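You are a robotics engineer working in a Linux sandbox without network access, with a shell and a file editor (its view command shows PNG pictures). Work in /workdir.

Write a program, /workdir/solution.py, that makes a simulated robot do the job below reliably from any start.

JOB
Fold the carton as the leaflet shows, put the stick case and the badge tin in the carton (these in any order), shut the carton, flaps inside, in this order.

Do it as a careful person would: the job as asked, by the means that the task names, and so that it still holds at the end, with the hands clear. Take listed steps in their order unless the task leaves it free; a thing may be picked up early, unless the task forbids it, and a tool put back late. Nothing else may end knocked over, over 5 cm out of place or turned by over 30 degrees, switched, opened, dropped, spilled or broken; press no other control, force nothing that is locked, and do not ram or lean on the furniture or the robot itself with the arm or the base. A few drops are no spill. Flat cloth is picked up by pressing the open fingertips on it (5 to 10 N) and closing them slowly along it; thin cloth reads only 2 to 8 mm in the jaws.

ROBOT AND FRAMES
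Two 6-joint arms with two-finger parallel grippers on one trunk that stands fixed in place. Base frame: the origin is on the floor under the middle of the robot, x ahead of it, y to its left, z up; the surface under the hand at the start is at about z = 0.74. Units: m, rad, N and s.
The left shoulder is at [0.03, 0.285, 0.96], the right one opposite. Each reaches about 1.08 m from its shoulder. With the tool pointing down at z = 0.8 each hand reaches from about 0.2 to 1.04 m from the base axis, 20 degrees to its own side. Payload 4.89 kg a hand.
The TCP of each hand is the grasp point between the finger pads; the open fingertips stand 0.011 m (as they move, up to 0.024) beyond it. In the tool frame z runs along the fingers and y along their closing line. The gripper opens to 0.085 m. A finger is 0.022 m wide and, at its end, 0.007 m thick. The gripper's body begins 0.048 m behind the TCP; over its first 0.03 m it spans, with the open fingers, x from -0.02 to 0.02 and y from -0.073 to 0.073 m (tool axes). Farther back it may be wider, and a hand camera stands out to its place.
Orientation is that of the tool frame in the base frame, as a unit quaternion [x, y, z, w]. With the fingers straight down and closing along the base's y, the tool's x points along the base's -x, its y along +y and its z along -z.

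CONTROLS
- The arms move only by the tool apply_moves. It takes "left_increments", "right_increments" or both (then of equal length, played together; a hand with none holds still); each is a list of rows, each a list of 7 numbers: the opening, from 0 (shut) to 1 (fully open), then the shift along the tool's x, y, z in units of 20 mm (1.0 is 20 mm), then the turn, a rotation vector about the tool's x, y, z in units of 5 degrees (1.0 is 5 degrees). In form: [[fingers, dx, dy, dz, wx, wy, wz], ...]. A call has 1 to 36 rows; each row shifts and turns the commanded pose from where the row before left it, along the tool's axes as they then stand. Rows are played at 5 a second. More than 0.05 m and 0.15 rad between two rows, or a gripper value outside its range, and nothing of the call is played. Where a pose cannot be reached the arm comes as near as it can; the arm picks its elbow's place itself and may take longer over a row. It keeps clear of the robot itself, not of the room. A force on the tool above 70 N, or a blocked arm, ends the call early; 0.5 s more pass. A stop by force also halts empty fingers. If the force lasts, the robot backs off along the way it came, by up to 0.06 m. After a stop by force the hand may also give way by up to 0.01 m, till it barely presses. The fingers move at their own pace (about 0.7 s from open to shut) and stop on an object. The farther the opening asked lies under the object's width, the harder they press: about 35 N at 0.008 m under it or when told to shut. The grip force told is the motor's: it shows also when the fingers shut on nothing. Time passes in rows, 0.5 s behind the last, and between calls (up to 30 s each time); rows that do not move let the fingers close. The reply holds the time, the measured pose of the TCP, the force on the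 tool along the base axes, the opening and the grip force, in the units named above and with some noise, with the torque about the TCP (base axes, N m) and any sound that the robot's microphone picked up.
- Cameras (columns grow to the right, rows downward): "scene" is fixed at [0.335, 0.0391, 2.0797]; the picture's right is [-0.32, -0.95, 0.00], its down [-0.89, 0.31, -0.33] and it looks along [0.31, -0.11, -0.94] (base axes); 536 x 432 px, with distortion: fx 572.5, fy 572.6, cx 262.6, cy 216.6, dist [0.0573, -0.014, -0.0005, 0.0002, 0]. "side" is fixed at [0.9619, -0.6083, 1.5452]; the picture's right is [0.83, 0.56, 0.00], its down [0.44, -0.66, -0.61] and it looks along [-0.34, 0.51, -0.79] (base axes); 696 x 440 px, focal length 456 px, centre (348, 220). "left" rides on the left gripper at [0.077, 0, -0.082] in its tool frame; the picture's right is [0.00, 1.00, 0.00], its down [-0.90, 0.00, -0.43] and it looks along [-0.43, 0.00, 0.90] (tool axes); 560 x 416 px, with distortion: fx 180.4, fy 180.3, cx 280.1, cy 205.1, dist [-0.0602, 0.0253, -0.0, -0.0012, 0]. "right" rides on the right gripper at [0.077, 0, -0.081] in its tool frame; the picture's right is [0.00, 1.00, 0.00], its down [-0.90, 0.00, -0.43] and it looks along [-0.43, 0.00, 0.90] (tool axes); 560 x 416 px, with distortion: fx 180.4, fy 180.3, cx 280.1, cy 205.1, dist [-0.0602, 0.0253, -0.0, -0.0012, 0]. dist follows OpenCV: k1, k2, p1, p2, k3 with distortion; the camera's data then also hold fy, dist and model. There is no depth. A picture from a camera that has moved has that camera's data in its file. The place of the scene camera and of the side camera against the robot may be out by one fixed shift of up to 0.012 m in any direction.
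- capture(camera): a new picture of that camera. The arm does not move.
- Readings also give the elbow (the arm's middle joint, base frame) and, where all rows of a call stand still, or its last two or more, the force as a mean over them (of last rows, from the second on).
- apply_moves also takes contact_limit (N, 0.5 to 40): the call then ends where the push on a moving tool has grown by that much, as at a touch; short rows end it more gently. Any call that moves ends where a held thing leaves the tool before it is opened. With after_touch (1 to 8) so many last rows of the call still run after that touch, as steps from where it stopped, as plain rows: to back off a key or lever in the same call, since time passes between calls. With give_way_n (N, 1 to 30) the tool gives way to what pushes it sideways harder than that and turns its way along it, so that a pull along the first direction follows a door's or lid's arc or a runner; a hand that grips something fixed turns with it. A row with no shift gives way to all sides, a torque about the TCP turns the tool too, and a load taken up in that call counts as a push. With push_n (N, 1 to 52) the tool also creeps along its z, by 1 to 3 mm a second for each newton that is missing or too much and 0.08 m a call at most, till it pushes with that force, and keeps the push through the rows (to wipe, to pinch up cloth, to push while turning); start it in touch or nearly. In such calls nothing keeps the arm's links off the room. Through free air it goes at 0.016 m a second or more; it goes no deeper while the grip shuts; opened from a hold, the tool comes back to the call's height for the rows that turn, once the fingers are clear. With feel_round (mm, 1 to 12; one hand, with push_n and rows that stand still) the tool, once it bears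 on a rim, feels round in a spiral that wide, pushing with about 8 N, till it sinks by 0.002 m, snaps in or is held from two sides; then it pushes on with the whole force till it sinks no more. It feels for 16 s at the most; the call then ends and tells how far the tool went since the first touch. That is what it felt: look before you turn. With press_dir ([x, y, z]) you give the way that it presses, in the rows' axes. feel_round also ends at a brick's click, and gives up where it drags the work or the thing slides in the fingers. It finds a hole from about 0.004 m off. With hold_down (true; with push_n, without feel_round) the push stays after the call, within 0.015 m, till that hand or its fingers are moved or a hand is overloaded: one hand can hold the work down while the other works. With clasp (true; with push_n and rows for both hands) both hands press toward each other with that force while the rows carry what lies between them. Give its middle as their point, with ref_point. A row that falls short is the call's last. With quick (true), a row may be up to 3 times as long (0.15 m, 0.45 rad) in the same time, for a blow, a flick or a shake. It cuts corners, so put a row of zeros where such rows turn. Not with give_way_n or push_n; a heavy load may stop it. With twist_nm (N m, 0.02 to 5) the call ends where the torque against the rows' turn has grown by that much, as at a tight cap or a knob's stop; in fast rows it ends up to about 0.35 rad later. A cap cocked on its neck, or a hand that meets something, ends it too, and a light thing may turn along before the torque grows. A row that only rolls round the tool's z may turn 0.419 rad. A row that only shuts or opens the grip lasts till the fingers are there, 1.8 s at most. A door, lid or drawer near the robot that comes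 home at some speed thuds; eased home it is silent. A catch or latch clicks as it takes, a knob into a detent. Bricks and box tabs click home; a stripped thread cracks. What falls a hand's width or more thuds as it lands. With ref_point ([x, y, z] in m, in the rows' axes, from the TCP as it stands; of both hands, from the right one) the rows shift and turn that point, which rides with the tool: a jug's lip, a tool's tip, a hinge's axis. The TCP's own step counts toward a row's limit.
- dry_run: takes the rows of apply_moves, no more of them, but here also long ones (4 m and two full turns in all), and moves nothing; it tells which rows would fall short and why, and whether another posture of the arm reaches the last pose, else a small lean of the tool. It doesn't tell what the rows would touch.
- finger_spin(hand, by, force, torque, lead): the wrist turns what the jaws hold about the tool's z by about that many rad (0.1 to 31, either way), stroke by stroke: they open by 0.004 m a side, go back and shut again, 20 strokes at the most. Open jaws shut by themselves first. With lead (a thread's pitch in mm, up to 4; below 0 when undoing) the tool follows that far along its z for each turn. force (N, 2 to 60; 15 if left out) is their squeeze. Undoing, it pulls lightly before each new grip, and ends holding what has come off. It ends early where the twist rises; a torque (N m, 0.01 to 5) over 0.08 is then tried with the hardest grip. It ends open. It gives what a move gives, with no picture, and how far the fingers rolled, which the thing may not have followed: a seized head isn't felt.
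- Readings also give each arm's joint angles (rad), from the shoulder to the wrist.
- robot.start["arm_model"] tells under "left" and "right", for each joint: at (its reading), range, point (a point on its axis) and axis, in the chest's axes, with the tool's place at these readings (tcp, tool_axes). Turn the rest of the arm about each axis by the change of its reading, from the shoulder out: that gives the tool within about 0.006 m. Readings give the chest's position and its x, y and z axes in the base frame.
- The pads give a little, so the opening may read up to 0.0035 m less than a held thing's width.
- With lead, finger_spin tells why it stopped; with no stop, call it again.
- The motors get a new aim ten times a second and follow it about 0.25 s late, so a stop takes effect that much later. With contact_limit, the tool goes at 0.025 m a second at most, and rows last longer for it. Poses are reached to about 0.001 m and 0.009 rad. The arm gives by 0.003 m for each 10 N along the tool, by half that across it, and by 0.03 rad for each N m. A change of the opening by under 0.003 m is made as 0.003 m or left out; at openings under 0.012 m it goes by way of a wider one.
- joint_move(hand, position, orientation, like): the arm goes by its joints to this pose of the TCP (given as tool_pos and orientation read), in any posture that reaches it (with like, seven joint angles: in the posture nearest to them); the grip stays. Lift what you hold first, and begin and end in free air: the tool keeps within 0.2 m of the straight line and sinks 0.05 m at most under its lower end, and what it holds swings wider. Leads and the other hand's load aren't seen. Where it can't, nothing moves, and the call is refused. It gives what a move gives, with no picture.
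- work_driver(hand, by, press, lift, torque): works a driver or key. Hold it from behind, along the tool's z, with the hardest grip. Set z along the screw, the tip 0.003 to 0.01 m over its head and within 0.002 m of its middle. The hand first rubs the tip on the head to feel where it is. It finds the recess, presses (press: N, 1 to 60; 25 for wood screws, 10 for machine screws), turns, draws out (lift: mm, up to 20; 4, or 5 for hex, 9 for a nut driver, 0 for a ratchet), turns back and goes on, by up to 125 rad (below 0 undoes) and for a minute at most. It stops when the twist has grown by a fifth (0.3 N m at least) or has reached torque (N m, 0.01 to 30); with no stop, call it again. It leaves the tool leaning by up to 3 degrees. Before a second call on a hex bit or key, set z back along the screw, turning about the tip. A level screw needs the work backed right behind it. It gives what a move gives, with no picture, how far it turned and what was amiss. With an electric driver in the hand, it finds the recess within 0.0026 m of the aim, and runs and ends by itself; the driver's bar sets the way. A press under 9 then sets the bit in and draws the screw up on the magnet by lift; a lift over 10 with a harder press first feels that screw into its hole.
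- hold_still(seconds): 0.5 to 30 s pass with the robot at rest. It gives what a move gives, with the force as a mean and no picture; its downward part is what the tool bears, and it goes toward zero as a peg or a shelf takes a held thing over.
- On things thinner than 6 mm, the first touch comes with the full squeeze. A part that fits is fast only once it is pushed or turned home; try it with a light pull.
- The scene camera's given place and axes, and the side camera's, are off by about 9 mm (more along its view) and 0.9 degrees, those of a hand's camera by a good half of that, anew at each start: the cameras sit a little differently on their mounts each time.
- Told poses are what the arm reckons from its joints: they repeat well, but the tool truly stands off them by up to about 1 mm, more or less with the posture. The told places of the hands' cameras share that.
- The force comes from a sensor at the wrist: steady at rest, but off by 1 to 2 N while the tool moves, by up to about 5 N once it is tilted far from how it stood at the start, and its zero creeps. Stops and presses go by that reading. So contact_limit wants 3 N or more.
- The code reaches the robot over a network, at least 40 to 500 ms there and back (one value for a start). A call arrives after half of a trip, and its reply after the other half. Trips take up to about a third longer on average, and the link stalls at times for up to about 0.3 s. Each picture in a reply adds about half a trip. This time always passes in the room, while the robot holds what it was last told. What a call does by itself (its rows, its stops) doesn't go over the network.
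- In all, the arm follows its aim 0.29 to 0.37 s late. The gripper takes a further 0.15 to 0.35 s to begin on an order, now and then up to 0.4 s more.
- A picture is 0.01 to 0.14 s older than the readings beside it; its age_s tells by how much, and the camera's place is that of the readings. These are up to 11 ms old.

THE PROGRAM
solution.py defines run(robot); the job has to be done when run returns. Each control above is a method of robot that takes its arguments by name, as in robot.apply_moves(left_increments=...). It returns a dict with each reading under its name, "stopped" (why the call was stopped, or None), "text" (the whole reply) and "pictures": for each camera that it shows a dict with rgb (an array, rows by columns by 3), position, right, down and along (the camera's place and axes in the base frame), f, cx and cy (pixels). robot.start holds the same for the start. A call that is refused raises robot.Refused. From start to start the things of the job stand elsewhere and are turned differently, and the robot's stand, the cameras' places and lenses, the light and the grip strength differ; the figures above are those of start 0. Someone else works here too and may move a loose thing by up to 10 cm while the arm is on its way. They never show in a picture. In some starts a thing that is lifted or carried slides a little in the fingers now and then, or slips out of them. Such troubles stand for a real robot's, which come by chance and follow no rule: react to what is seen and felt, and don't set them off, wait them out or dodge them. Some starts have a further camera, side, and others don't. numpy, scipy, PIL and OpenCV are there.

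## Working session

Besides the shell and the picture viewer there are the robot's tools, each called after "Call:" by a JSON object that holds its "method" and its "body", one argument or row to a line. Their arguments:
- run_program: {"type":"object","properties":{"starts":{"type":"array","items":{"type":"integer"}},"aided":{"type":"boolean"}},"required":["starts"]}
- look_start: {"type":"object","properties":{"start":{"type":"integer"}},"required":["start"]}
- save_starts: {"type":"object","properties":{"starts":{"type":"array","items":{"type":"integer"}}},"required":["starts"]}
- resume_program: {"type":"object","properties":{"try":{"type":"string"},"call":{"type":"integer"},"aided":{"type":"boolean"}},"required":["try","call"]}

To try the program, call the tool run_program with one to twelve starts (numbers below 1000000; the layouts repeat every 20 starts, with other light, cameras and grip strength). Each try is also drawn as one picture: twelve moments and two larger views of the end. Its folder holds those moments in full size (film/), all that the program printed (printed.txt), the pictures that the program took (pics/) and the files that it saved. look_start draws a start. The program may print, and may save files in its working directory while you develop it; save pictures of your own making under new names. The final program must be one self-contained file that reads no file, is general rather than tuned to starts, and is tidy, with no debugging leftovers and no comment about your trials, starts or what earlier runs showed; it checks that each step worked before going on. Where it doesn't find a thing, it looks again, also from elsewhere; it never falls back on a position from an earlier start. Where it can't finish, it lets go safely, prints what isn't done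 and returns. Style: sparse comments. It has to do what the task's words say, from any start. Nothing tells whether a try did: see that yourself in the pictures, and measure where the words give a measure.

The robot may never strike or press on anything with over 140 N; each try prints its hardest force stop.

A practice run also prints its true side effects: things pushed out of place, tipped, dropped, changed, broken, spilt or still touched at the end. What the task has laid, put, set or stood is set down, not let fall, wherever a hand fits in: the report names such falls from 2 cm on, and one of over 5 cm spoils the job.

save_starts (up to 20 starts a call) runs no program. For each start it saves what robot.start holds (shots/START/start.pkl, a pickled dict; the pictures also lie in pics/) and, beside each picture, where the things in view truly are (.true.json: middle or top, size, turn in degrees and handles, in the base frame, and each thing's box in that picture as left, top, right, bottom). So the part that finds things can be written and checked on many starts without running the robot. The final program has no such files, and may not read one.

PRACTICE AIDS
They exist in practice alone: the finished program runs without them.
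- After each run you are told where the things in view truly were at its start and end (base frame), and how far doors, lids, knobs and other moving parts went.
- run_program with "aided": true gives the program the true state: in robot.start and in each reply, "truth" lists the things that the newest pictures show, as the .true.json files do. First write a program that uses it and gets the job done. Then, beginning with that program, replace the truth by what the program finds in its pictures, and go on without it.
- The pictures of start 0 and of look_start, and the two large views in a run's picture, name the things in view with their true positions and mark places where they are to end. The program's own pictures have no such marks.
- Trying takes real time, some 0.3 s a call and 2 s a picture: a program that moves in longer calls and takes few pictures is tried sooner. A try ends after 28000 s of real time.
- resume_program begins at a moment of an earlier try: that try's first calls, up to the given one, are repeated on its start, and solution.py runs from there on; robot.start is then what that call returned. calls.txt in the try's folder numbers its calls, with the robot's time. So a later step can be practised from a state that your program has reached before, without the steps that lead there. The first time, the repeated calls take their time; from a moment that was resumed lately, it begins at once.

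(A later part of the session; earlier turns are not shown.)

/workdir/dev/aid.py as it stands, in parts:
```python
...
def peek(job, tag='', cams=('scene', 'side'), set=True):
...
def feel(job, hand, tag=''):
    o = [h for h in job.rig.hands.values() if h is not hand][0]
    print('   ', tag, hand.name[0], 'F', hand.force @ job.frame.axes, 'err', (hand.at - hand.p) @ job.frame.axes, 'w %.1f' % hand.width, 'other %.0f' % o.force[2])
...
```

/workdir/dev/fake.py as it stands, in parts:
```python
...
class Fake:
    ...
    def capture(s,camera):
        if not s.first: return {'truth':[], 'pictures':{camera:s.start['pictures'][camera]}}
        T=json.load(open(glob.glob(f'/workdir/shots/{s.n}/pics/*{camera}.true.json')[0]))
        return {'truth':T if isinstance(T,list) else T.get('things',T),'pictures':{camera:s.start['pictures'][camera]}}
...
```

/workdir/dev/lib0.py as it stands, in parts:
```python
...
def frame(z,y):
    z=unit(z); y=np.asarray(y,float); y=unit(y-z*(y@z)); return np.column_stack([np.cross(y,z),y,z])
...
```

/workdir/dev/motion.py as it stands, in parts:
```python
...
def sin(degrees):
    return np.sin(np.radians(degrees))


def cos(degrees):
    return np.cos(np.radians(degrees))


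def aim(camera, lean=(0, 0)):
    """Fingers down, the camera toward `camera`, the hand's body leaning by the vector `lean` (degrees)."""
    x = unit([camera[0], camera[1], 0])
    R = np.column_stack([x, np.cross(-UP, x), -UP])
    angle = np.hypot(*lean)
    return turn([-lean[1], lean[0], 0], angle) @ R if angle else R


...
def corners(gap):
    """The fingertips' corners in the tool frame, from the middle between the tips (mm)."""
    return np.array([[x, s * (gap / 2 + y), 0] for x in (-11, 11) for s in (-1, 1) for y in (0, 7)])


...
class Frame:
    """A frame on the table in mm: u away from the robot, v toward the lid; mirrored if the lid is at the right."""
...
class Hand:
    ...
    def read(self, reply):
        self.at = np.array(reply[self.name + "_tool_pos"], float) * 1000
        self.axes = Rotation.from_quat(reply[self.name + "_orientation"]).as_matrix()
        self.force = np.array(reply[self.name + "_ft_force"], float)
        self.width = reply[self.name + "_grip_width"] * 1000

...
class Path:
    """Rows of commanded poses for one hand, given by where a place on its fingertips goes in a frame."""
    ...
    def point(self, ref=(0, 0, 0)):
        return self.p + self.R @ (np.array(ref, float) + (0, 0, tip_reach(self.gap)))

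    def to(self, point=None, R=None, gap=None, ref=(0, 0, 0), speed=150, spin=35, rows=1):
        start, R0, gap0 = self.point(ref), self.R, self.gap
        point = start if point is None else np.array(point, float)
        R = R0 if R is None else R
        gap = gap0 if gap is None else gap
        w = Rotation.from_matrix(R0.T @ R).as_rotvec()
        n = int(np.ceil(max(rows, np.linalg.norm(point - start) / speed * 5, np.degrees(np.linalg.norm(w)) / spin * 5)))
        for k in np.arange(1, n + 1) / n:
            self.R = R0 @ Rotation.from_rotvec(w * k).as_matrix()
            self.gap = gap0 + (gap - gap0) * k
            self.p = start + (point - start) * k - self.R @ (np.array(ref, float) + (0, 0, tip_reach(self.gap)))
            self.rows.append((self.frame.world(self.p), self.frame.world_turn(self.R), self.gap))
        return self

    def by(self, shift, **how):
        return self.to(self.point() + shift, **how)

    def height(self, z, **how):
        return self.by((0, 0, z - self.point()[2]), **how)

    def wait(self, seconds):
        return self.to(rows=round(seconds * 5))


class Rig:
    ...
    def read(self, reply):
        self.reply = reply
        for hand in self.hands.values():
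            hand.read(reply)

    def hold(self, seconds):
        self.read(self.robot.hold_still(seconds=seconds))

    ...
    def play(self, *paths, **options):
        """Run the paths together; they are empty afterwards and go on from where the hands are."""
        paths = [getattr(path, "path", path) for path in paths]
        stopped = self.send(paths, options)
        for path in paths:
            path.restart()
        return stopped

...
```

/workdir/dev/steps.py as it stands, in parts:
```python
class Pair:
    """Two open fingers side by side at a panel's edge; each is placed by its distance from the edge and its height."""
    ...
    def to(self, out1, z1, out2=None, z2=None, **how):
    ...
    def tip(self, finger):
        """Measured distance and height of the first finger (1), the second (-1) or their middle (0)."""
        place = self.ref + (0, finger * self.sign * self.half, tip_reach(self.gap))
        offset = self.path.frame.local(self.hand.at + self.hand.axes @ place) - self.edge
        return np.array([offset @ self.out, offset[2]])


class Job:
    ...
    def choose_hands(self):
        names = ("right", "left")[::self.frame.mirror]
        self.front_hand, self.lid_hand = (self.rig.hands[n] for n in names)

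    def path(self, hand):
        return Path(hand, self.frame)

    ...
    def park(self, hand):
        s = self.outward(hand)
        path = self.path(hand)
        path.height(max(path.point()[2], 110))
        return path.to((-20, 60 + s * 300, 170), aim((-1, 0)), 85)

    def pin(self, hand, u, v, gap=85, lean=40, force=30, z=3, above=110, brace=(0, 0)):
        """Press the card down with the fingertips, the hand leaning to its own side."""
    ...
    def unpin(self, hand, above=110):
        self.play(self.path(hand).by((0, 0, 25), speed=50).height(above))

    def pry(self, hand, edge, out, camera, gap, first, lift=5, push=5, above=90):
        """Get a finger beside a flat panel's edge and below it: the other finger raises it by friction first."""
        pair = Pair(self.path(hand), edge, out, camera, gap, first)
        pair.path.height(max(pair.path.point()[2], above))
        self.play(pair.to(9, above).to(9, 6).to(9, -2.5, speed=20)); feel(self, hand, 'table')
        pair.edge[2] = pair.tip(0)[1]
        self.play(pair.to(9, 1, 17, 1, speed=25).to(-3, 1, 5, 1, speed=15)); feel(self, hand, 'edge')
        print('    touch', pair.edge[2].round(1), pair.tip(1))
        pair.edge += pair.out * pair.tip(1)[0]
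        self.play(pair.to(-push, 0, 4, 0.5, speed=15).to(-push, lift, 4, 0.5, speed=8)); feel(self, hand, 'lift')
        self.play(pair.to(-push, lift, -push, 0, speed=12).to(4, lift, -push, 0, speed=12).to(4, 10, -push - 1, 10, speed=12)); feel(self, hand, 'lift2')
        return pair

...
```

View /workdir/pics/t.png

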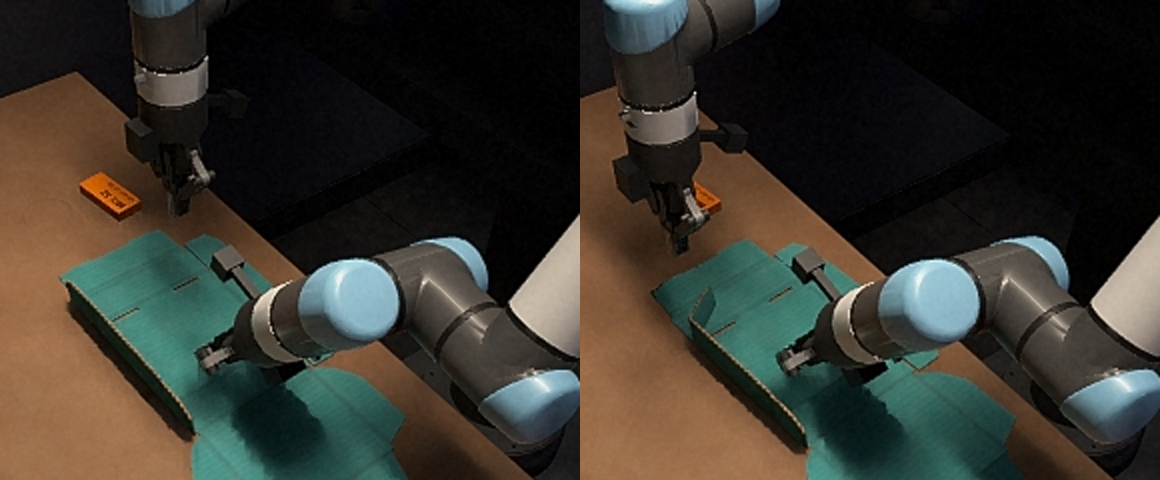

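```bash
cd /workdir && cat > dev/x6.py <<'E'
def run(robot):
    j=Job(robot); peek(j,'start'); j.choose_hands(); F,L=j.front_hand,j.lid_hand
    side,end,z,radius=1,-1,28,38
    R = aim((-1, 0)); path=j.path(F)
    def place(a):
        along = np.array([-side * sin(a), end * cos(a), 0]); normal = np.array([side * cos(a), end * sin(a), 0])
        return np.array([side * 87, end * 73.2, z]) + along * radius + normal * (1.5 + (corners(0) @ R.T @ normal).max())
    j.play(path.to(place(-40) + (0, 0, 90 - z), R, 0).to(place(-40), speed=100))
    for a in (-20,0,20,40,55,70,80,90,100,110,120,135,150):
        j.play(path.to(place(a),speed=60)); feel(j,F,a); peek(j,'',('right',) if 0 else ('side',),set=False)
        if np.linalg.norm(F.force)>20: break
    robot.capture(camera='right'); robot.capture(camera='left')
E
./mk x6.py
```

```text
(no output)
```

Call:
{"method": "resume_program", "body": {
  "try": "020_start3",
  "call": 36,
  "aided": true
}}

```text
start 3: the program ran to its end; ended at 105 s after 17 calls; force stops 0; side effects: promo is still touched; promo right front ear is still touched; picture: runs/022_start3/film.png
truly, at the start (base frame, m): carton middle [0.708, 0.063, 0.741], turned 8.0 degrees; stick case middle [0.636, -0.277, 0.748], turned -82.0 degrees; carton inside top [0.708, 0.064, 0.743], turned 8.0 degrees; badge tin middle [0.768, 0.457, 0.748], turned -68.0 degrees; carton lid flap middle [0.668, 0.347, 0.741], turned to 0.0 degrees (shut 90.0, open 0.0); carton lid middle [0.681, 0.257, 0.741], turned to 0.0 degrees (shut 90.0, open 0.0); carton left lid wing middle [0.586, 0.247, 0.741], turned to 0.0 degrees (shut 90.0, open 0.0); carton right lid wing middle [0.775, 0.273, 0.741], turned to 0.0 degrees (shut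 90.0, open 0.0); carton inner wall middle [0.729, -0.091, 0.741], turned to 0.0 degrees (shut 90.0, open 0.0); carton left front ear middle [0.618, -0.053, 0.741], turned to -0.0 degrees (shut 90.0, open 0.0); carton wall top middle [0.726, -0.064, 0.741], turned to -0.0 degrees (shut 90.0, open 0.0); carton front wall middle [0.722, -0.037, 0.741], turned to -0.0 degrees (shut 90.0, open 0.0); carton back wall middle [0.694, 0.162, 0.741], turned to -0.0 degrees (shut 90.0, open 0.0); carton left back ear middle [0.59, 0.147, 0.741], turned to 0.0 degrees (shut 90.0, open 0.0); carton right back ear middle [0.799, 0.176, 0.741], turned to 0.0 degrees (shut 90.0, open 0.0); carton right front ear middle [0.827, -0.024, 0.741], turned to -0.0 degrees (shut 90.0, open 0.0)
truly, at the end (base frame, m): carton middle [0.686, -0.006, 0.744], turned 1.0 degrees; stick case middle [0.636, -0.277, 0.748], turned -82.0 degrees; carton inside top [0.686, -0.004, 0.746], turned 1.0 degrees; badge tin middle [0.768, 0.457, 0.748], turned -68.0 degrees; carton right front ear middle [0.744, -0.098, 0.768], turned to 44.8 degrees (shut 90.0, open 0.0); carton back wall middle [0.684, 0.095, 0.741], turned to 2.3 degrees (shut 90.0, open 0.0); carton front wall middle [0.688, -0.106, 0.744], turned to -9.0 degrees (shut 90.0, open 0.0); carton wall top middle [0.688, -0.133, 0.741], turned to 5.8 degrees (shut 90.0, open 0.0); carton inner wall middle [0.689, -0.16, 0.741], turned to 1.1 degrees (shut 90.0, open 0.0); carton right back ear middle [0.762, 0.097, 0.764], turned to -1.1 degrees (shut 90.0, open 0.0); carton right side middle [0.763, -0.003, 0.768], turned to 100.8 degrees (shut 90.0, open 0.0); carton left back ear middle [0.579, 0.093, 0.742], turned to 2.2 degrees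 (shut 90.0, open 0.0); carton left side middle [0.58, -0.007, 0.744], turned to 0.2 degrees (shut 90.0, open 0.0); carton lid middle [0.682, 0.191, 0.741], turned to -0.1 degrees (shut 90.0, open 0.0); carton left lid wing middle [0.587, 0.192, 0.742], turned to 0.0 degrees (shut 90.0, open 0.0); carton left front ear middle [0.582, -0.11, 0.748], turned to 0.0 degrees (shut 90.0, open 0.0)
truly, parts that move: carton lid flap turns from 90 (shut) to 0 (open) degrees: 0 at the start, 0 to 0 on the way, 0 at the end; carton lid turns from 90 (shut) to 0 (open) degrees: 0 at the start, -0.4 to 0 on the way, -0.1 at the end; carton left lid wing turns from 90 (shut) to 0 (open) degrees: 0 at the start, 0 to 0 on the way, 0 at the end; carton right lid wing turns from 90 (shut) to 0 (open) degrees: 0 at the start, 0 to 0.2 on the way, 0.2 at the end; carton inner wall turns from 90 (shut) to 0 (open) degrees: 0 at the start, 0 to 1.1 on the way, 1.1 at the end; carton left front ear turns from 90 (shut) to 0 (open) degrees: -0 at the start, -0 to -0 on the way, 0 at the end; carton wall top turns from 90 (shut) to 0 (open) degrees: -0 at the start, -0 to 5.8 on the way, 5.8 at the end; carton front wall turns from 90 (shut) to 0 (open) degrees: -0 at the start, -9 to 0.3 on the way, -9 at the end
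[start] t=94 sr=83 | at [686.6  -6.7] 1.3 tilt 0
    -20 r F [ 0.6 -0.   0.1] err [0.1 0.9 0.1] w 0.0 other 34
[] t=98 sr=83 | at [686.6  -6.8] 1.3 tilt 0
    0 r F [0.5 0.1 0.1] err [ 0.5  0.5 -0.3] w 0.0 other 35
[] t=100 sr=83 | at [686.8  -6.8] 1.4 tilt 0
    20 r F [1.5 0.5 0.1] err [ 0.1  0.4 -0.5] w 0.0 other 34
[] t=101 sr=90 efr=12 | at [686.8  -6.8] 1.4 tilt 0
    40 r F [ 1.6 -0.1  0.1] err [ 0.2  0.7 -0. ] w 0.0 other 34
[] t=102 sr=92 efr=31 | at [686.8  -6.8] 1.4 tilt 0
    55 r F [ 9.4 -6.4  2.7] err [ 3.4 -2.5  1.7] w 0.0 other 35
[] t=103 sr=97 efr=39 fw=-3 top=2 | at [686.6  -6.8] 1.3 tilt 1
    70 r F [ 13.5 -19.2   7.2] err [ 5.8 -7.   4.8] w 0.0 other 36
[] t=104 sr=101 efr=45 ebl=2 fw=-9 top=6 bw=2 | at [686.2  -5.6] 0.9 tilt 2
```

```bash
cd /workdir && python3 - <<'E'
s=open('dev/steps.py').read()
a=s.index('    def pry(self')
s=s[:a]+'''    def pry(self, hand, edge, out, camera, gap, first, lift=6, push=3, above=90):
        """Get a finger beside a flat panel's edge and below it: the other finger raises it by friction first."""
        pair = Pair(self.path(hand), edge, out, camera, gap, first)
        pair.path.height(max(pair.path.point()[2], above))
        self.play(pair.to(9, above).to(9, 6).to(9, -2.5, speed=20))
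        pair.edge[2] = pair.tip(0)[1]
        self.play(pair.to(9, -0.5, 16, 0, speed=25).to(-push, -0.5, 7 - push, 0, speed=20)); feel(self, hand, 'edge %.1f %s' % (pair.edge[2], pair.tip(1)))
        pair.edge += pair.out * pair.tip(1)[0]
        self.play(pair.to(-push, lift, 4, 0, speed=20)); feel(self, hand, 'lift')
        self.play(pair.to(-push, lift, -push, 0, speed=15).to(4, lift, -push, 0, speed=15).to(4, 8, -push - 1, 8, speed=15)); feel(self, hand, 'lift2')
        return pair

    def raise_panel(self, hand, hinge, out, length, camera, gap, first):
        pair = self.pry(hand, np.add(hinge, np.multiply(out, length)), out, camera, gap, first)
        for a, behind in ((30, 5), (40, 0), (50, 0)):
            x = length * (cos(a) - 1) - 3.5
            pair.to(x + behind, length * sin(a) - 6, x, length * sin(a) - 6, speed=30)
        for a in (65, 78, 90):
            pair.to(length * (cos(a) - 1), length - 12, speed=40)
        return pair

    def fold(self, hand, hinge, out, length, camera, gap, first, angle, seconds):
        pair = self.raise_panel(hand, hinge, out, length, camera, gap, first)
        r = length - 12
        for a in [*range(102, angle, 12), angle]:
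            pair.to(r * cos(a) + 1.5 * sin(a) - length, 1.5 + r * sin(a) - 1.5 * cos(a), speed=35)
        self.play(pair); feel(self, hand, 'fold')
        self.rig.hold(seconds)
        for a in [*range(angle - 15, 90, -15)]:
            pair.to(r * cos(a) - length + 2, 3 + r * sin(a), speed=50)
        return pair.to(22 - length, r, speed=50).path

    def sweep_ear(self, hand, side, end, angle=140, seconds=6, radius=38):
        """Swing an ear of a standing side inward; the finger leans away so that it pushes low."""
        path = self.path(hand)
        path.height(max(path.point()[2], 90))

        def to(a, z, **how):
            along = np.array([-side * sin(a), end * cos(a), 0])
            normal = np.array([side * cos(a), end * sin(a), 0])
            R = aim((-1, 0), normal[:2] * 12)
            clear = 1.5 + (corners(0) @ R.T @ normal).max()
            path.to(np.array([side * 83, end * 73.2, z]) + along * radius + normal * clear, R, 0, **how)

        to(-35, 90)
        to(-35, 12, speed=100)
        for a in [*range(-15, angle, 15), angle]:
            to(a, np.interp(a, (0, 90), (12, 20)), speed=50)
        self.play(path); feel(self, hand, 'ear')
        self.rig.hold(seconds)
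        for a in range(angle - 20, 55, -20):
            to(a, 20, speed=80)
        self.play(path.height(90))

    def raise_front(self):
        pair = self.raise_panel(self.front_hand, (0, -76.5), (0, -1), 99.5, (0, -1), 30, (1, 0))
        self.play(pair.to(-112, 86, speed=30)); feel(self, self.front_hand, 'front')
        self.rig.hold(3)
        return pair.to(-40, 75, speed=60).path

    def roll_front(self):
        hand = self.front_hand
        path = self.path(hand)
        side = np.sign(aim((-1, 0))[1, 1])

        def inner_tip(v, z, lean, gap, **how):
            path.to((0, v, z), aim((-1, 0), (0, -lean)), gap, (0, side * gap / 2, 0), **how)

        inner_tip(-150, 95, 20, 50)
        inner_tip(-145, 72, 20, 50)
        inner_tip(-85, 82, 20, 50, speed=50)
        for a in (-60, -40, -20, 0):
            inner_tip(-76 + 33 * cos(a), 53 - 33 * sin(a), 20, 50, speed=35)
        self.play(path); feel(self, hand, 'level'); peek(self, 'level', set=False)
        for a in (0, 15, 30, 45, 60, 75):
            v, z = -69.7 + 32 * cos(a) + 1.5 * sin(a), 49.6 - 32 * sin(a) + 1.5 * cos(a)
            lean = 20 * max(0, 1 - a / 60)
            inner_tip(v, z, lean, (v + 78) / cos(lean), speed=15)
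            self.play(path); feel(self, hand, a)
        peek(self, 'rolled', set=False)
        self.play(path.to((0, -73.1, 16), gap=0).wait(1)); feel(self, hand, 'pinch'); print(self.rig.reply['text'][:200].split('clock')[0]); peek(self, 'pinched', set=False)
        self.play(path.to(gap=40).wait(1).height(90))
'''
open('dev/steps.py','w').write(s)
m=open('dev/motion.py').read()
m=m.replace('''        start, R0, gap0 = self.point(ref), self.R, self.gap
''','''        start, R0, gap0 = self.point(ref), self.R, self.gap
''')
open('dev/motion.py','w').write(m)
E
cat > dev/x4.py <<'E'
def run(robot):
    j=Job(robot); peek(j,'start'); j.choose_hands(); F,L=j.front_hand,j.lid_hand
    j.play(j.park(F),j.park(L))
    R=aim((-1,0))
    j.play(j.path(L).to((0,50,60),R,85).to((0,50,10)).to((0,50,-3),speed=25))
    goal=Frame((665,-40*j.frame.mirror,740),-6,j.frame.mirror)
    j.play(Path(L,goal).to((0,50,-3),R,speed=40,spin=10))
    j.frame=goal; j.unpin(L); peek(j,'dragged')
    for s,a in ((-1,153),(1,153)):
        j.pin(L,-s*12,52,gap=36,force=45,brace=(s*3,0)); feel(j,L,'pin')
        p=j.fold(F,(s*81.5,-30),(s,0),48.3,(-1,0),36,(0,-1),a,10); peek(j,'held',set=False); j.play(p.height(90)); peek(j,'side')
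    j.sweep_ear(F,1,-1); peek(j,'ear'); j.sweep_ear(F,-1,-1); peek(j,'ear')
    p=j.raise_front(); peek(j,'held',set=False); j.play(p.height(95)); peek(j,'front')
    j.roll_front(); peek(j,'end')
E
./mk x4.py && python3 dev/fake.py 3 | grep -v "no carton"
```

```text
[start] t=0  | at [708.2  62.7] 8.0 tilt 0

calls 41 t 152.00000000000003
```

Call:
{"method": "run_program", "body": {
  "starts": [3],
  "aided": true
}}

```text
start 3: the program ran to its end; ended at 162 s after 76 calls; force stops 0; side effects: promo is still touched; promo inner is still touched; picture: runs/023_start3/film.png
truly, at the start (base frame, m): carton middle [0.708, 0.063, 0.741], turned 8.0 degrees; stick case middle [0.636, -0.277, 0.748], turned -82.0 degrees; carton inside top [0.708, 0.064, 0.743], turned 8.0 degrees; badge tin middle [0.768, 0.457, 0.748], turned -68.0 degrees; carton lid flap middle [0.668, 0.347, 0.741], turned to 0.0 degrees (shut 90.0, open 0.0); carton lid middle [0.681, 0.257, 0.741], turned to 0.0 degrees (shut 90.0, open 0.0); carton left lid wing middle [0.586, 0.247, 0.741], turned to 0.0 degrees (shut 90.0, open 0.0); carton right lid wing middle [0.775, 0.273, 0.741], turned to 0.0 degrees (shut 90.0, open 0.0); carton inner wall middle [0.729, -0.091, 0.741], turned to 0.0 degrees (shut 90.0, open 0.0); carton left front ear middle [0.618, -0.053, 0.741], turned to -0.0 degrees (shut 90.0, open 0.0); carton wall top middle [0.726, -0.064, 0.741], turned to -0.0 degrees (shut 90.0, open 0.0); carton front wall middle [0.722, -0.037, 0.741], turned to -0.0 degrees (shut 90.0, open 0.0); carton back wall middle [0.694, 0.162, 0.741], turned to -0.0 degrees (shut 90.0, open 0.0); carton left back ear middle [0.59, 0.147, 0.741], turned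 to 0.0 degrees (shut 90.0, open 0.0); carton right back ear middle [0.799, 0.176, 0.741], turned to 0.0 degrees (shut 90.0, open 0.0); carton right front ear middle [0.827, -0.024, 0.741], turned to -0.0 degrees (shut 90.0, open 0.0)
truly, at the end (base frame, m): carton middle [0.685, -0.004, 0.741], turned 1.0 degrees; stick case middle [0.636, -0.277, 0.748], turned -82.0 degrees; carton inside top [0.685, -0.003, 0.743], turned 1.0 degrees; badge tin middle [0.768, 0.457, 0.748], turned -68.0 degrees; carton inner wall middle [0.687, -0.097, 0.818], turned to 7.8 degrees (shut 90.0, open 0.0); carton back wall middle [0.683, 0.096, 0.741], turned to 0.3 degrees (shut 90.0, open 0.0); carton wall top middle [0.687, -0.095, 0.791], turned to 7.5 degrees (shut 90.0, open 0.0); carton front wall middle [0.687, -0.088, 0.765], turned to 73.2 degrees (shut 90.0, open 0.0); carton left back ear middle [0.591, 0.093, 0.764], turned to -12.7 degrees (shut 90.0, open 0.0); carton left side middle [0.599, -0.006, 0.765], turned to 79.9 degrees (shut 90.0, open 0.0); carton left front ear middle [0.63, -0.081, 0.77], turned to 85.6 degrees (shut 90.0, open 0.0); carton right front ear middle [0.744, -0.079, 0.771], turned to 85.3 degrees (shut 90.0, open 0.0); carton right back ear middle [0.775, 0.097, 0.764], turned to -12.1 degrees (shut 90.0, open 0.0); carton right side middle [0.771, -0.002, 0.765], turned to 78.8 degrees (shut 90.0, open 0.0); carton lid middle [0.681, 0.192, 0.742], turned to -0.3 degrees (shut 90.0, open 0.0); carton left lid wing middle [0.585, 0.193, 0.742], turned to 0.0 degrees (shut 90.0, open 0.0)
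truly, parts that move: carton lid flap turns from 90 (shut) to 0 (open) degrees: 0 at the start, 0 to 0 on the way, 0 at the end; carton lid turns from 90 (shut) to 0 (open) degrees: 0 at the start, -0.3 to 0 on the way, -0.3 at the end; carton left lid wing turns from 90 (shut) to 0 (open) degrees: 0 at the start, 0 to 0 on the way, 0 at the end; carton right lid wing turns from 90 (shut) to 0 (open) degrees: 0 at the start, 0 to 0 on the way, 0 at the end; carton inner wall turns from 90 (shut) to 0 (open) degrees: 0 at the start, -5.1 to 7.8 on the way, 7.8 at the end; carton left front ear turns from 90 (shut) to 0 (open) degrees: -0 at the start, -27.5 to 139.1 on the way, 85.6 at the end; carton wall top turns from 90 (shut) to 0 (open) degrees: -0 at the start, -4.1 to 9.1 on the way, 7.5 at the end; carton front wall turns from 90 (shut) to 0 (open) degrees: -0 at the start, -0 to 92.4 on the way, 73.2 at the end
 other 40
    lift2 r F [-5.5  1.8 -3.2] err [-2.5 -0.1 -1.5] w 35.5 other 40
    fold r F [-10.9  -0.5  10.1] err [-3.1  0.2  4.6] w 35.9 other 39
[held] t=45 sl=146 efl=-28 ebl=-28 | at [685.6  -5. ] 1.6 tilt 0
[side] t=49 sl=87 efl=-13 ebl=-13 | at [685.6  -5. ] 1.6 tilt 0
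    pin l F [-4.2  0.8 41.7] err [ 2.3  0.3 17.7] w 37.4 other 0
    edge 0.0 [-1.8  0.2] r F [ 6.4  0.  -0.3] err [ 1.1 -0.4  0.8] w 35.5 other 42
    lift r F [ 9.6 -1.3 -1. ] err [ 1.5 -1.1  1.2] w 35.5 other 42
    lift2 r F [ 8.4  1.  -3.1] err [ 1.  -0.2  0.3] w 35.5 other 42
    fold r F [11.1 -0.5  9.1] err [ 2.2 -0.5  5.8] w 35.9 other 42
[held] t=82 sl=87 sr=146 efl=-13 efr=-27 ebl=-13 ebr=-27 | at [683.6  -5.3] 1.3 tilt 0
[side] t=85 sl=87 sr=86 efl=-13 efr=-12 ebl=-13 ebr=-12 | at [683.6  -5.3] 1.3 tilt 0
    ear r F [ 0.1 -0.8  0.2] err [-1.8 -0.2  0.8] w 0.0 other 42
[ear] t=101 sl=87 sr=83 efl=-13 efr=79 ebl=-13 ebr=-12 | at [683.8  -4.9] 1.2 tilt 0
    ear r F [ 0.2 -1.2  0.6] err [-0.8 -0.3 -0.3] w 0.0 other 42
[ear] t=116 sl=82 sr=83 efl=81 efr=79 ebl=-13 ebr=-12 | at [684.3  -4.9] 1.3 tilt 0
    edge -0.2 [1.5 0.1] r F [ 0.5 -9.4  1.8] err [-1.3 -4.3  0.7] w 30.4 other 42
    lift r F [ 2.  -5.1  0. ] err [-0.8 -2.7  0.4] w 30.4 other 42
    lift2 r F [ 0.1 -6.5 -0.1] err [-2.  -3.4 -0.2] w 30.4 other 42
    front r F [-0.6 -3.3 -0.9] err [-1.4 -1.3  0.4] w 30.4 other 41
[held] t=136 sl=81 sr=80 efl=92 efr=92 ebl=-13 ebr=-12 fw=91 top=9 in=7 | at [684.5  -4.6] 1.2 tilt 0
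[front] t=138 sl=81 sr=80 efl=81 efr=79 ebl=-13 ebr=-12 fw=49 | at [684.5  -4.6] 1.2 tilt 0
    level r F [-4.  -4.1 20. ] err [-0.9 -1.9  8.8] w 56.6 other 40
[level] t=146 sl=81 sr=79 efl=87 efr=87 ebl=-13 ebr=-12 fw=79 top=7 in=8 | at [684.5  -4.6] 1.2 tilt 0
    0 r F [-6.7 -5.7 26.9] err [-0.6 -2.6 12. ] w 49.5 other 40
    15 r F [ 1.  -2.   0.9] err [-0.6 -1.3  0.1] w 41.3 other 41
    30 r F [-1.2 -1.6  5.1] err [-1.4 -0.9  2.1] w 38.2 other 41
    45 r F [-2.5 -2.2 10.4] err [-1.2 -0.8  4.8] w 31.6 other 41
    60 r F [-0.3 -1.7 14.8] err [-0.8  0.3  7.1] w 25.7 other 41
    75 r F [-3.6 -3.  22.2] err [-0.8 -0.4 10.4] w 19.1 other 40
[rolled] t=157 sl=80 sr=79 efl=90 efr=90 ebl=-13 ebr=-12 fw=90 | at [684.8  -4.6] 1.2 tilt 0
    pinch r F [-4.8 -8.7 33. ] err [-0.5 -2.1 13.5] w 3.1 other 41

[pinched] t=159 sl=80 sr=79 efl=98 efr=97 ebl=-13 ebr=-12 fw=92 in=-5 | at [685.2  -4.4] 1.3 tilt 0
[end] t=162 sl=80 sr=79 efl=86 efr=85 ebl=-13 ebr=-12 fw=73 top=8 in=8 | at [685.2  -4.4] 1.3 tilt 0
```

```bash
cd /workdir && grep -n "13[5-9]\.\|14[0-6]\." runs/023_start3/calls.txt | tr '\n' ';'; python3 - <<'E'
s=open('dev/steps.py').read()
s=s.replace('''        inner_tip(-150, 95, 20, 50)
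        inner_tip(-145, 72, 20, 50)
        inner_tip(-85, 82, 20, 50, speed=50)
''','''        inner_tip(-185, 95, 20, 50)
        inner_tip(-185, 45, 20, 50)
        for a in (40, 55, 70, 85):
            inner_tip(-88 - 99 * cos(a), 99 * sin(a) - 16, 20, 50, speed=60)
''')
open('dev/steps.py','w').write(s)
E
cat > dev/x6.py <<'E'
def run(robot):
    j=Job(robot); peek(j,'start'); j.choose_hands(); F,L=j.front_hand,j.lid_hand
    L.p=L.p-(0,0,17)
    j.roll_front(); peek(j,'end')
E
./mk x6.py
```

```text
54:54 135.8 s hold_still;55:55 135.9 s capture;56:56 135.9 s capture;57:57 138.3 s apply_moves;58:58 138.4 s capture;59:59 138.4 s capture;60:60 146.3 s apply_moves;61:61 146.4 s capture;62:62 146.5 s capture;
```

Call:
{"method": "resume_program", "body": {
  "try": "023_start3",
  "call": 57,
  "aided": true
}}

```text
start 3: the program ran to its end; ended at 165 s after 21 calls; force stops 0; side effects: promo is still touched; picture: runs/024_start3/film.png
truly, at the start (base frame, m): carton middle [0.708, 0.063, 0.741], turned 8.0 degrees; stick case middle [0.636, -0.277, 0.748], turned -82.0 degrees; carton inside top [0.708, 0.064, 0.743], turned 8.0 degrees; badge tin middle [0.768, 0.457, 0.748], turned -68.0 degrees; carton lid flap middle [0.668, 0.347, 0.741], turned to 0.0 degrees (shut 90.0, open 0.0); carton lid middle [0.681, 0.257, 0.741], turned to 0.0 degrees (shut 90.0, open 0.0); carton left lid wing middle [0.586, 0.247, 0.741], turned to 0.0 degrees (shut 90.0, open 0.0); carton right lid wing middle [0.775, 0.273, 0.741], turned to 0.0 degrees (shut 90.0, open 0.0); carton inner wall middle [0.729, -0.091, 0.741], turned to 0.0 degrees (shut 90.0, open 0.0); carton left front ear middle [0.618, -0.053, 0.741], turned to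 -0.0 degrees (shut 90.0, open 0.0); carton wall top middle [0.726, -0.064, 0.741], turned to -0.0 degrees (shut 90.0, open 0.0); carton front wall middle [0.722, -0.037, 0.741], turned to -0.0 degrees (shut 90.0, open 0.0); carton back wall middle [0.694, 0.162, 0.741], turned to -0.0 degrees (shut 90.0, open 0.0); carton left back ear middle [0.59, 0.147, 0.741], turned to 0.0 degrees (shut 90.0, open 0.0); carton right back ear middle [0.799, 0.176, 0.741], turned to 0.0 degrees (shut 90.0, open 0.0); carton right front ear middle [0.827, -0.024, 0.741], turned to -0.0 degrees (shut 90.0, open 0.0)
truly, at the end (base frame, m): carton middle [0.686, -0.005, 0.741], turned 1.0 degrees; stick case middle [0.636, -0.277, 0.748], turned -82.0 degrees; carton inside top [0.686, -0.003, 0.743], turned 1.0 degrees; badge tin middle [0.768, 0.457, 0.748], turned -68.0 degrees; carton back wall middle [0.683, 0.096, 0.741], turned to 0.3 degrees (shut 90.0, open 0.0); carton inner wall middle [0.687, -0.09, 0.801], turned to 34.3 degrees (shut 90.0, open 0.0); carton wall top middle [0.688, -0.11, 0.783], turned to 54.9 degrees (shut 90.0, open 0.0); carton left back ear middle [0.595, 0.093, 0.765], turned to -12.7 degrees (shut 90.0, open 0.0); carton left side middle [0.603, -0.007, 0.766], turned to 86.7 degrees (shut 90.0, open 0.0); carton front wall middle [0.688, -0.096, 0.761], turned to 52.3 degrees (shut 90.0, open 0.0); carton left front ear middle [0.633, -0.082, 0.767], turned to 84.8 degrees (shut 90.0, open 0.0); carton right front ear middle [0.741, -0.079, 0.767], turned to 84.6 degrees (shut 90.0, open 0.0); carton right back ear middle [0.772, 0.097, 0.765], turned to -12.1 degrees (shut 90.0, open 0.0); carton right side middle [0.769, -0.003, 0.766],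 turned to 86.4 degrees (shut 90.0, open 0.0); carton lid middle [0.681, 0.192, 0.742], turned to -0.2 degrees (shut 90.0, open 0.0); carton left lid wing middle [0.586, 0.192, 0.742], turned to 0.0 degrees (shut 90.0, open 0.0)
truly, parts that move: carton lid flap turns from 90 (shut) to 0 (open) degrees: 0 at the start, 0 to 0 on the way, 0 at the end; carton lid turns from 90 (shut) to 0 (open) degrees: 0 at the start, -0.3 to 0 on the way, -0.2 at the end; carton left lid wing turns from 90 (shut) to 0 (open) degrees: 0 at the start, 0 to 0 on the way, 0 at the end; carton right lid wing turns from 90 (shut) to 0 (open) degrees: 0 at the start, 0 to 0 on the way, 0 at the end; carton inner wall turns from 90 (shut) to 0 (open) degrees: 0 at the start, 0 to 67.2 on the way, 34.3 at the end; carton left front ear turns from 90 (shut) to 0 (open) degrees: -0 at the start, -27.5 to 139.1 on the way, 84.8 at the end; carton wall top turns from 90 (shut) to 0 (open) degrees: -0 at the start, -0 to 97.7 on the way, 54.9 at the end; carton front wall turns from 90 (shut) to 0 (open) degrees: -0 at the start, -0 to 93 on the way, 52.3 at the end
[start] t=138 sl=81 sr=80 efl=81 efr=79 ebl=-13 ebr=-12 fw=49 | at [684.5  -4.6] 1.2 tilt 0
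    level r F [-0.4 -1.1 11.4] err [0.5 0.6 5.2] w 49.9 other 41
[level] t=148 sl=82 sr=82 efl=108 efr=108 ebl=-13 ebr=-12 fw=93 top=58 in=19 | at [684.5  -4.6] 1.2 tilt 0
    0 r F [-1.1 -0.9  7.9] err [ 0.5 -0.1  4.2] w 44.1 other 41
    15 r F [-0.9 -0.3 10.8] err [0.6 0.3 5.8] w 42.9 other 41
    30 r F [1.9 0.2 4.1] err [0.4 0.1 1.9] w 36.7 other 42
    45 r F [1.  0.2 4.1] err [-0.1 -0.6  2.1] w 31.2 other 42
    60 r F [ 1.2 -0.5  6.2] err [-0.1 -0.3  3.1] w 26.1 other 43
    75 r F [ 0.8 -0.2  7.4] err [0.1 0.4 4.3] w 19.5 other 44
[rolled] t=160 sl=90 sr=90 efl=90 efr=90 ebl=-13 ebr=-12 fw=90 top=97 in=61 | at [685.4  -4.6] 1.2 tilt 0
    pinch r F [-2.3  7.9 15.8] err [-0.1  3.1  7.5] w 18.3 other 43

[pinched] t=162 sl=90 sr=90 efl=90 efr=90 ebl=-13 ebr=-12 fw=89 top=93 in=67 | at [685.5  -4.6] 1.2 tilt 0
[end] t=165 sl=87 sr=86 efl=85 efr=85 ebl=-13 ebr=-12 fw=52 top=55 in=34 | at [685.6  -4.7] 1.3 tilt 0
```

```bash
cd /workdir && python3 - <<'E'
s=open('dev/steps.py').read()
a=s.index("        for a in (0, 15, 30, 45, 60, 75):")
s=s[:a]+'''        for a in (0, 15, 30, 45, 60):
            v, z = -69.7 + 34 * cos(a) + 1.5 * sin(a), 49.6 - 34 * sin(a) + 1.5 * cos(a)
            lean = 20 * max(0, 1 - a / 60)
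            inner_tip(v, z, lean, (v + 78) / cos(lean), speed=15)
        self.play(path); feel(self, hand, a)
        peek(self, 'rolled', set=False)
        self.play(path.to((0, -68, 24), gap=20, rows=3).to((0, -73.1, 24), gap=0).wait(1)); feel(self, hand, 'pinch'); print({k: v for k, v in self.rig.reply.items() if 'sound' in k or 'gripper' in k}); peek(self, 'pinched', set=False)
        for k in range(3):
            if hand.width < 11: break
            self.play(path.by((0, 0, 2)).wait(0.6)); feel(self, hand, 'up'); peek(self, 'up', set=False)
        print(self.rig.reply['text'][-300:])
        self.play(path.to(gap=40).wait(1).height(90))
'''
open('dev/steps.py','w').write(s)
E
./mk x6.py
```

```text
(no output)
```

Call:
{"method": "resume_program", "body": {
  "try": "023_start3",
  "call": 57,
  "aided": true
}}

```text
start 3: the program ran to its end; ended at 157 s after 15 calls; force stops 0; side effects: promo is still touched; picture: runs/025_start3/film.png
truly, at the start (base frame, m): carton middle [0.708, 0.063, 0.741], turned 8.0 degrees; stick case middle [0.636, -0.277, 0.748], turned -82.0 degrees; carton inside top [0.708, 0.064, 0.743], turned 8.0 degrees; badge tin middle [0.768, 0.457, 0.748], turned -68.0 degrees; carton lid flap middle [0.668, 0.347, 0.741], turned to 0.0 degrees (shut 90.0, open 0.0); carton lid middle [0.681, 0.257, 0.741], turned to 0.0 degrees (shut 90.0, open 0.0); carton left lid wing middle [0.586, 0.247, 0.741], turned to 0.0 degrees (shut 90.0, open 0.0); carton right lid wing middle [0.775, 0.273, 0.741], turned to 0.0 degrees (shut 90.0, open 0.0); carton inner wall middle [0.729, -0.091, 0.741], turned to 0.0 degrees (shut 90.0, open 0.0); carton left front ear middle [0.618, -0.053, 0.741], turned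 to -0.0 degrees (shut 90.0, open 0.0); carton wall top middle [0.726, -0.064, 0.741], turned to -0.0 degrees (shut 90.0, open 0.0); carton front wall middle [0.722, -0.037, 0.741], turned to -0.0 degrees (shut 90.0, open 0.0); carton back wall middle [0.694, 0.162, 0.741], turned to -0.0 degrees (shut 90.0, open 0.0); carton left back ear middle [0.59, 0.147, 0.741], turned to 0.0 degrees (shut 90.0, open 0.0); carton right back ear middle [0.799, 0.176, 0.741], turned to 0.0 degrees (shut 90.0, open 0.0); carton right front ear middle [0.827, -0.024, 0.741], turned to -0.0 degrees (shut 90.0, open 0.0)
truly, at the end (base frame, m): carton middle [0.685, -0.005, 0.741], turned 1.0 degrees; stick case middle [0.636, -0.277, 0.748], turned -82.0 degrees; carton inside top [0.685, -0.003, 0.743], turned 1.0 degrees; badge tin middle [0.768, 0.457, 0.748], turned -68.0 degrees; carton back wall middle [0.683, 0.096, 0.741], turned to 0.3 degrees (shut 90.0, open 0.0); carton inner wall middle [0.687, -0.09, 0.799], turned to 60.4 degrees (shut 90.0, open 0.0); carton wall top middle [0.687, -0.111, 0.783], turned to 35.7 degrees (shut 90.0, open 0.0); carton left back ear middle [0.594, 0.093, 0.765], turned to -12.7 degrees (shut 90.0, open 0.0); carton left side middle [0.602, -0.006, 0.766], turned to 86.8 degrees (shut 90.0, open 0.0); carton front wall middle [0.687, -0.096, 0.761], turned to 52.3 degrees (shut 90.0, open 0.0); carton right front ear middle [0.74, -0.079, 0.767], turned to 84.6 degrees (shut 90.0, open 0.0); carton left front ear middle [0.633, -0.081, 0.767], turned to 84.9 degrees (shut 90.0, open 0.0); carton right back ear middle [0.771, 0.097, 0.765], turned to -12.1 degrees (shut 90.0, open 0.0); carton right side middle [0.768, -0.003, 0.766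], turned to 86.4 degrees (shut 90.0, open 0.0); carton lid middle [0.681, 0.192, 0.742], turned to -0.3 degrees (shut 90.0, open 0.0); carton left lid wing middle [0.585, 0.193, 0.742], turned to 0.0 degrees (shut 90.0, open 0.0)
truly, parts that move: carton lid flap turns from 90 (shut) to 0 (open) degrees: 0 at the start, 0 to 0 on the way, 0 at the end; carton lid turns from 90 (shut) to 0 (open) degrees: 0 at the start, -0.3 to 0 on the way, -0.3 at the end; carton left lid wing turns from 90 (shut) to 0 (open) degrees: 0 at the start, 0 to 0 on the way, 0 at the end; carton right lid wing turns from 90 (shut) to 0 (open) degrees: 0 at the start, 0 to 0 on the way, 0 at the end; carton inner wall turns from 90 (shut) to 0 (open) degrees: 0 at the start, 0 to 113.1 on the way, 60.4 at the end; carton left front ear turns from 90 (shut) to 0 (open) degrees: -0 at the start, -0 to 108.4 on the way, 84.9 at the end; carton wall top turns from 90 (shut) to 0 (open) degrees: -0 at the start, -0 to 66.8 on the way, 35.7 at the end; carton front wall turns from 90 (shut) to 0 (open) degrees: -0 at the start, -0 to 93 on the way, 52.3 at the end
[start] t=138 sl=81 sr=80 efl=81 efr=79 ebl=-13 ebr=-12 fw=49 | at [684.5  -4.6] 1.2 tilt 0
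    level r F [-0.4 -1.1 11.4] err [0.5 0.6 5.2] w 49.9 other 41
[level] t=148 sl=82 sr=82 efl=108 efr=108 ebl=-13 ebr=-12 fw=93 top=58 in=19 | at [684.5  -4.6] 1.2 tilt 0
    60 r F [ 0.1 -3.   6.2] err [1.  0.1 3.8] w 26.9 other 41
[rolled] t=152 sl=87 sr=87 efl=93 efr=93 ebl=-13 ebr=-12 fw=91 top=63 in=83 | at [684.8  -4.6] 1.2 tilt 0
    pinch r F [ 1.4 -1.6  0.4] err [ 1.4 -0.3  0.6] w 9.4 other 41
{'left_gripper_force': 6.2, 'right_gripper_force': 42.2}
[pinched] t=155 sl=88 sr=88 efl=90 efr=90 ebl=-13 ebr=-12 fw=90 top=67 in=113 | at [684.8  -4.6] 1.2 tilt 0
orce: 42.2
right_joint angles: [0.312, 0.757, 0.0, 1.468, 2.224, 1.574, 0.29]
right_elbow: [0.3361, -0.324, 1.269]
right joints allow a turn about the tool's z of: [2.618, -3.316]
chest position: [-0.0009, -0.0001, 0.9601]
chest axes: [[1.0, 0.0, 0.0009], [0.0, 1.0, 0.0001], [-0.0009, -0.0001, 1.0]]
[end] t=157 sl=87 sr=86 efl=85 efr=85 ebl=-13 ebr=-12 fw=52 top=36 in=60 | at [684.8  -4.6] 1.2 tilt 0
```

```bash
cd /workdir && python3 - <<'E'
s=open('dev/steps.py').read()
a=s.index("        self.play(path.to((0, -68, 24)")
s=s[:a]+'''        self.play(path.to((0, -68, 26), gap=20, rows=3).to((0, -73.1, 26), gap=0).wait(1)); feel(self, hand, 'pinch')
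        for k in range(4):
            self.play(path.by((0, 0, -4), speed=15)); feel(self, hand, 'down'); peek(self, 'down', ('side',), set=False)
        self.play(path.to(gap=40).wait(1).height(90))
'''
open('dev/steps.py','w').write(s)
a=open('dev/aid.py').read()
a+='''_read = Rig.read
def heard(self, reply):
    _read(self, reply)
    extra = {k: v for k, v in reply.items() if not re.match('left|right|chest|stopped|text|clock|pictures|arm_model|truth', k)}
    if extra: print('    HEARD', extra)
Rig.read = heard
'''
open('dev/aid.py','w').write(a)
E
./mk x6.py
```

```text
(no output)
```

Call:
{"method": "resume_program", "body": {
  "try": "023_start3",
  "call": 57,
  "aided": true
}}

```text
start 3: the program ran to its end; ended at 162 s after 21 calls; force stops 0; side effects: promo is still touched; picture: runs/026_start3/film.png
truly, at the start (base frame, m): carton middle [0.708, 0.063, 0.741], turned 8.0 degrees; stick case middle [0.636, -0.277, 0.748], turned -82.0 degrees; carton inside top [0.708, 0.064, 0.743], turned 8.0 degrees; badge tin middle [0.768, 0.457, 0.748], turned -68.0 degrees; carton lid flap middle [0.668, 0.347, 0.741], turned to 0.0 degrees (shut 90.0, open 0.0); carton lid middle [0.681, 0.257, 0.741], turned to 0.0 degrees (shut 90.0, open 0.0); carton left lid wing middle [0.586, 0.247, 0.741], turned to 0.0 degrees (shut 90.0, open 0.0); carton right lid wing middle [0.775, 0.273, 0.741], turned to 0.0 degrees (shut 90.0, open 0.0); carton inner wall middle [0.729, -0.091, 0.741], turned to 0.0 degrees (shut 90.0, open 0.0); carton left front ear middle [0.618, -0.053, 0.741], turned to -0.0 degrees (shut 90.0, open 0.0); carton wall top middle [0.726, -0.064, 0.741], turned to -0.0 degrees (shut 90.0, open 0.0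); carton front wall middle [0.722, -0.037, 0.741], turned to -0.0 degrees (shut 90.0, open 0.0); carton back wall middle [0.694, 0.162, 0.741], turned to -0.0 degrees (shut 90.0, open 0.0); carton left back ear middle [0.59, 0.147, 0.741], turned to 0.0 degrees (shut 90.0, open 0.0); carton right back ear middle [0.799, 0.176, 0.741], turned to 0.0 degrees (shut 90.0, open 0.0); carton right front ear middle [0.827, -0.024, 0.741], turned to -0.0 degrees (shut 90.0, open 0.0)
truly, at the end (base frame, m): carton middle [0.685, -0.005, 0.741], turned 1.0 degrees; stick case middle [0.636, -0.277, 0.748], turned -82.0 degrees; carton inside top [0.685, -0.003, 0.743], turned 1.0 degrees; badge tin middle [0.768, 0.457, 0.748], turned -68.0 degrees; carton back wall middle [0.683, 0.096, 0.741], turned to 0.3 degrees (shut 90.0, open 0.0); carton inner wall middle [0.687, -0.089, 0.796], turned to 64.7 degrees (shut 90.0, open 0.0); carton wall top middle [0.687, -0.11, 0.783], turned to 38.0 degrees (shut 90.0, open 0.0); carton left back ear middle [0.594, 0.093, 0.765], turned to -12.7 degrees (shut 90.0, open 0.0); carton left side middle [0.602, -0.006, 0.766], turned to 86.7 degrees (shut 90.0, open 0.0); carton front wall middle [0.687, -0.096, 0.761], turned to 52.3 degrees (shut 90.0, open 0.0); carton left front ear middle [0.633, -0.081, 0.767], turned to 84.8 degrees (shut 90.0, open 0.0); carton right front ear middle [0.741, -0.079, 0.767], turned to 84.6 degrees (shut 90.0, open 0.0); carton right back ear middle [0.771, 0.097, 0.765], turned to -12.1 degrees (shut 90.0, open 0.0); carton right side middle [0.768, -0.003, 0.766], turned to 86.4 degrees (shut 90.0, open 0.0); carton lid middle [0.681, 0.192, 0.742], turned to -0.3 degrees (shut 90.0, open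 0.0); carton left lid wing middle [0.585, 0.193, 0.742], turned to 0.0 degrees (shut 90.0, open 0.0)
truly, parts that move: carton lid flap turns from 90 (shut) to 0 (open) degrees: 0 at the start, 0 to 0 on the way, 0 at the end; carton lid turns from 90 (shut) to 0 (open) degrees: 0 at the start, -0.3 to 0 on the way, -0.3 at the end; carton left lid wing turns from 90 (shut) to 0 (open) degrees: 0 at the start, 0 to 0 on the way, 0 at the end; carton right lid wing turns from 90 (shut) to 0 (open) degrees: 0 at the start, 0 to 0 on the way, 0 at the end; carton inner wall turns from 90 (shut) to 0 (open) degrees: 0 at the start, 0 to 111.5 on the way, 64.7 at the end; carton left front ear turns from 90 (shut) to 0 (open) degrees: -0 at the start, -0 to 108.2 on the way, 84.8 at the end; carton wall top turns from 90 (shut) to 0 (open) degrees: -0 at the start, -0 to 75.3 on the way, 38 at the end; carton front wall turns from 90 (shut) to 0 (open) degrees: -0 at the start, -0 to 93 on the way, 52.3 at the end
[start] t=138 sl=81 sr=80 efl=81 efr=79 ebl=-13 ebr=-12 fw=49 | at [684.5  -4.6] 1.2 tilt 0
    level r F [-0.4 -0.8 10.4] err [0.4 0.3 5.7] w 49.9 other 41
[level] t=148 sl=81 sr=81 efl=108 efr=108 ebl=-13 ebr=-12 fw=93 top=57 in=18 | at [684.5  -4.6] 1.2 tilt 0
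    60 r F [ 0.4 -2.1  4.9] err [0.8 0.1 3.1] w 26.9 other 41
[rolled] t=152 sl=88 sr=88 efl=93 efr=93 ebl=-13 ebr=-12 fw=91 top=75 in=71 | at [684.8  -4.6] 1.2 tilt 0
    pinch r F [ 2.6 -0.1 -1.2] err [ 1.  -0.2 -0.9] w 9.4 other 42
    down r F [ 0.6 -0.8  7.9] err [ 1.  -0.2  3.1] w 9.4 other 41
[down] t=156 sl=88 sr=88 efl=90 efr=90 ebl=-13 ebr=-12 fw=90 top=68 in=112 | at [684.6  -4.6] 1.1 tilt 0
    down r F [-1.8 -1.9 16.2] err [ 1.  -0.2  7.1] w 9.4 other 40
[down] t=157 sl=88 sr=88 efl=90 efr=90 ebl=-13 ebr=-12 fw=90 top=68 in=112 | at [684.8  -4.6] 1.2 tilt 0
    down r F [-4.3 -2.8 24. ] err [ 1.  -0.1 11.1] w 9.4 other 40
[down] t=158 sl=88 sr=88 efl=90 efr=90 ebl=-13 ebr=-12 fw=90 top=68 in=112 | at [684.8  -4.6] 1.2 tilt 0
    down r F [-6.7 -3.5 31.8] err [ 1.  -0.  14.9] w 9.4 other 40
[down] t=159 sl=88 sr=88 efl=90 efr=90 ebl=-13 ebr=-12 fw=90 top=69 in=111 | at [684.8  -4.5] 1.2 tilt 0
[end] t=162 sl=87 sr=86 efl=85 efr=85 ebl=-13 ebr=-12 fw=52 top=38 in=65 | at [684.8  -4.6] 1.2 tilt 0
```

```bash
cd /workdir && head -9 runs/023_start3/calls.txt | tr '\n' ';'; cat > dev/x6.py <<'E'
def run(robot):
    j=Job(robot); peek(j,'start'); j.choose_hands(); F,L=j.front_hand,j.lid_hand
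    j.play(j.park(L))
    R=aim((-1,0),(-35,0)); cam=np.array([77,0,-81-24.])
    for v in (-73,-176):
        p=j.path(F).to((-45,v,150)).to((-45,v,48),R,0,cam,speed=80); j.play(p); robot.capture(camera='right'); j.play(p.by((0,0,60)))
    import pickle; pickle.dump((j.frame.origin,j.frame.yaw),open('frame.pkl','wb'))
E
sed -i 's/aim((-1,0),(-35,0))/aim((-1,0),(-50,0))/; s/(-45,v,48)/(-60,v,45)/' dev/x6.py; python3 - <<'E'
import numpy as np,sys
exec(open('/workdir/dev/motion.py').read())
for l in (25,35,45,50):
    R=aim((-1,0),(-l,0)); print(l,(R@np.array([77,0,-105.])).round(0),(R@np.array([-.43,0,.9])).round(2))
E
```

```text
1 0.1 s capture;2 0.2 s capture;3 2.1 s apply_moves;4 6.0 s apply_moves;5 9.6 s apply_moves;6 10.7 s apply_moves;7 12.2 s apply_moves;8 12.2 s capture;9 12.3 s capture;25 [-114.    0.   63.] [ 0.77  0.   -0.63]
35 [-123.    0.   42.] [ 0.87  0.   -0.49]
45 [-129.    0.   20.] [ 0.94  0.   -0.33]
50 [-130.    0.    9.] [ 0.97  0.   -0.25]
```

```bash
cd /workdir && cat > dev/x6.py <<'E'
def run(robot):
    j=Job(robot); peek(j,'start'); j.choose_hands(); F,L=j.front_hand,j.lid_hand
    j.play(j.park(L))
    R=aim((-1,0),(-22,0))
    for u,v in ((25,-71),(25,-176),(0,-120)):
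        p=j.path(F).to((u,v,60),R,85).to((u,v,14 if u else 60),speed=80); j.play(p.wait(.6)); robot.capture(camera='right'); j.play(p.height(60))
    print(j.frame.origin,j.frame.yaw)
E
./mk x6.py
```

```text
(no output)
```

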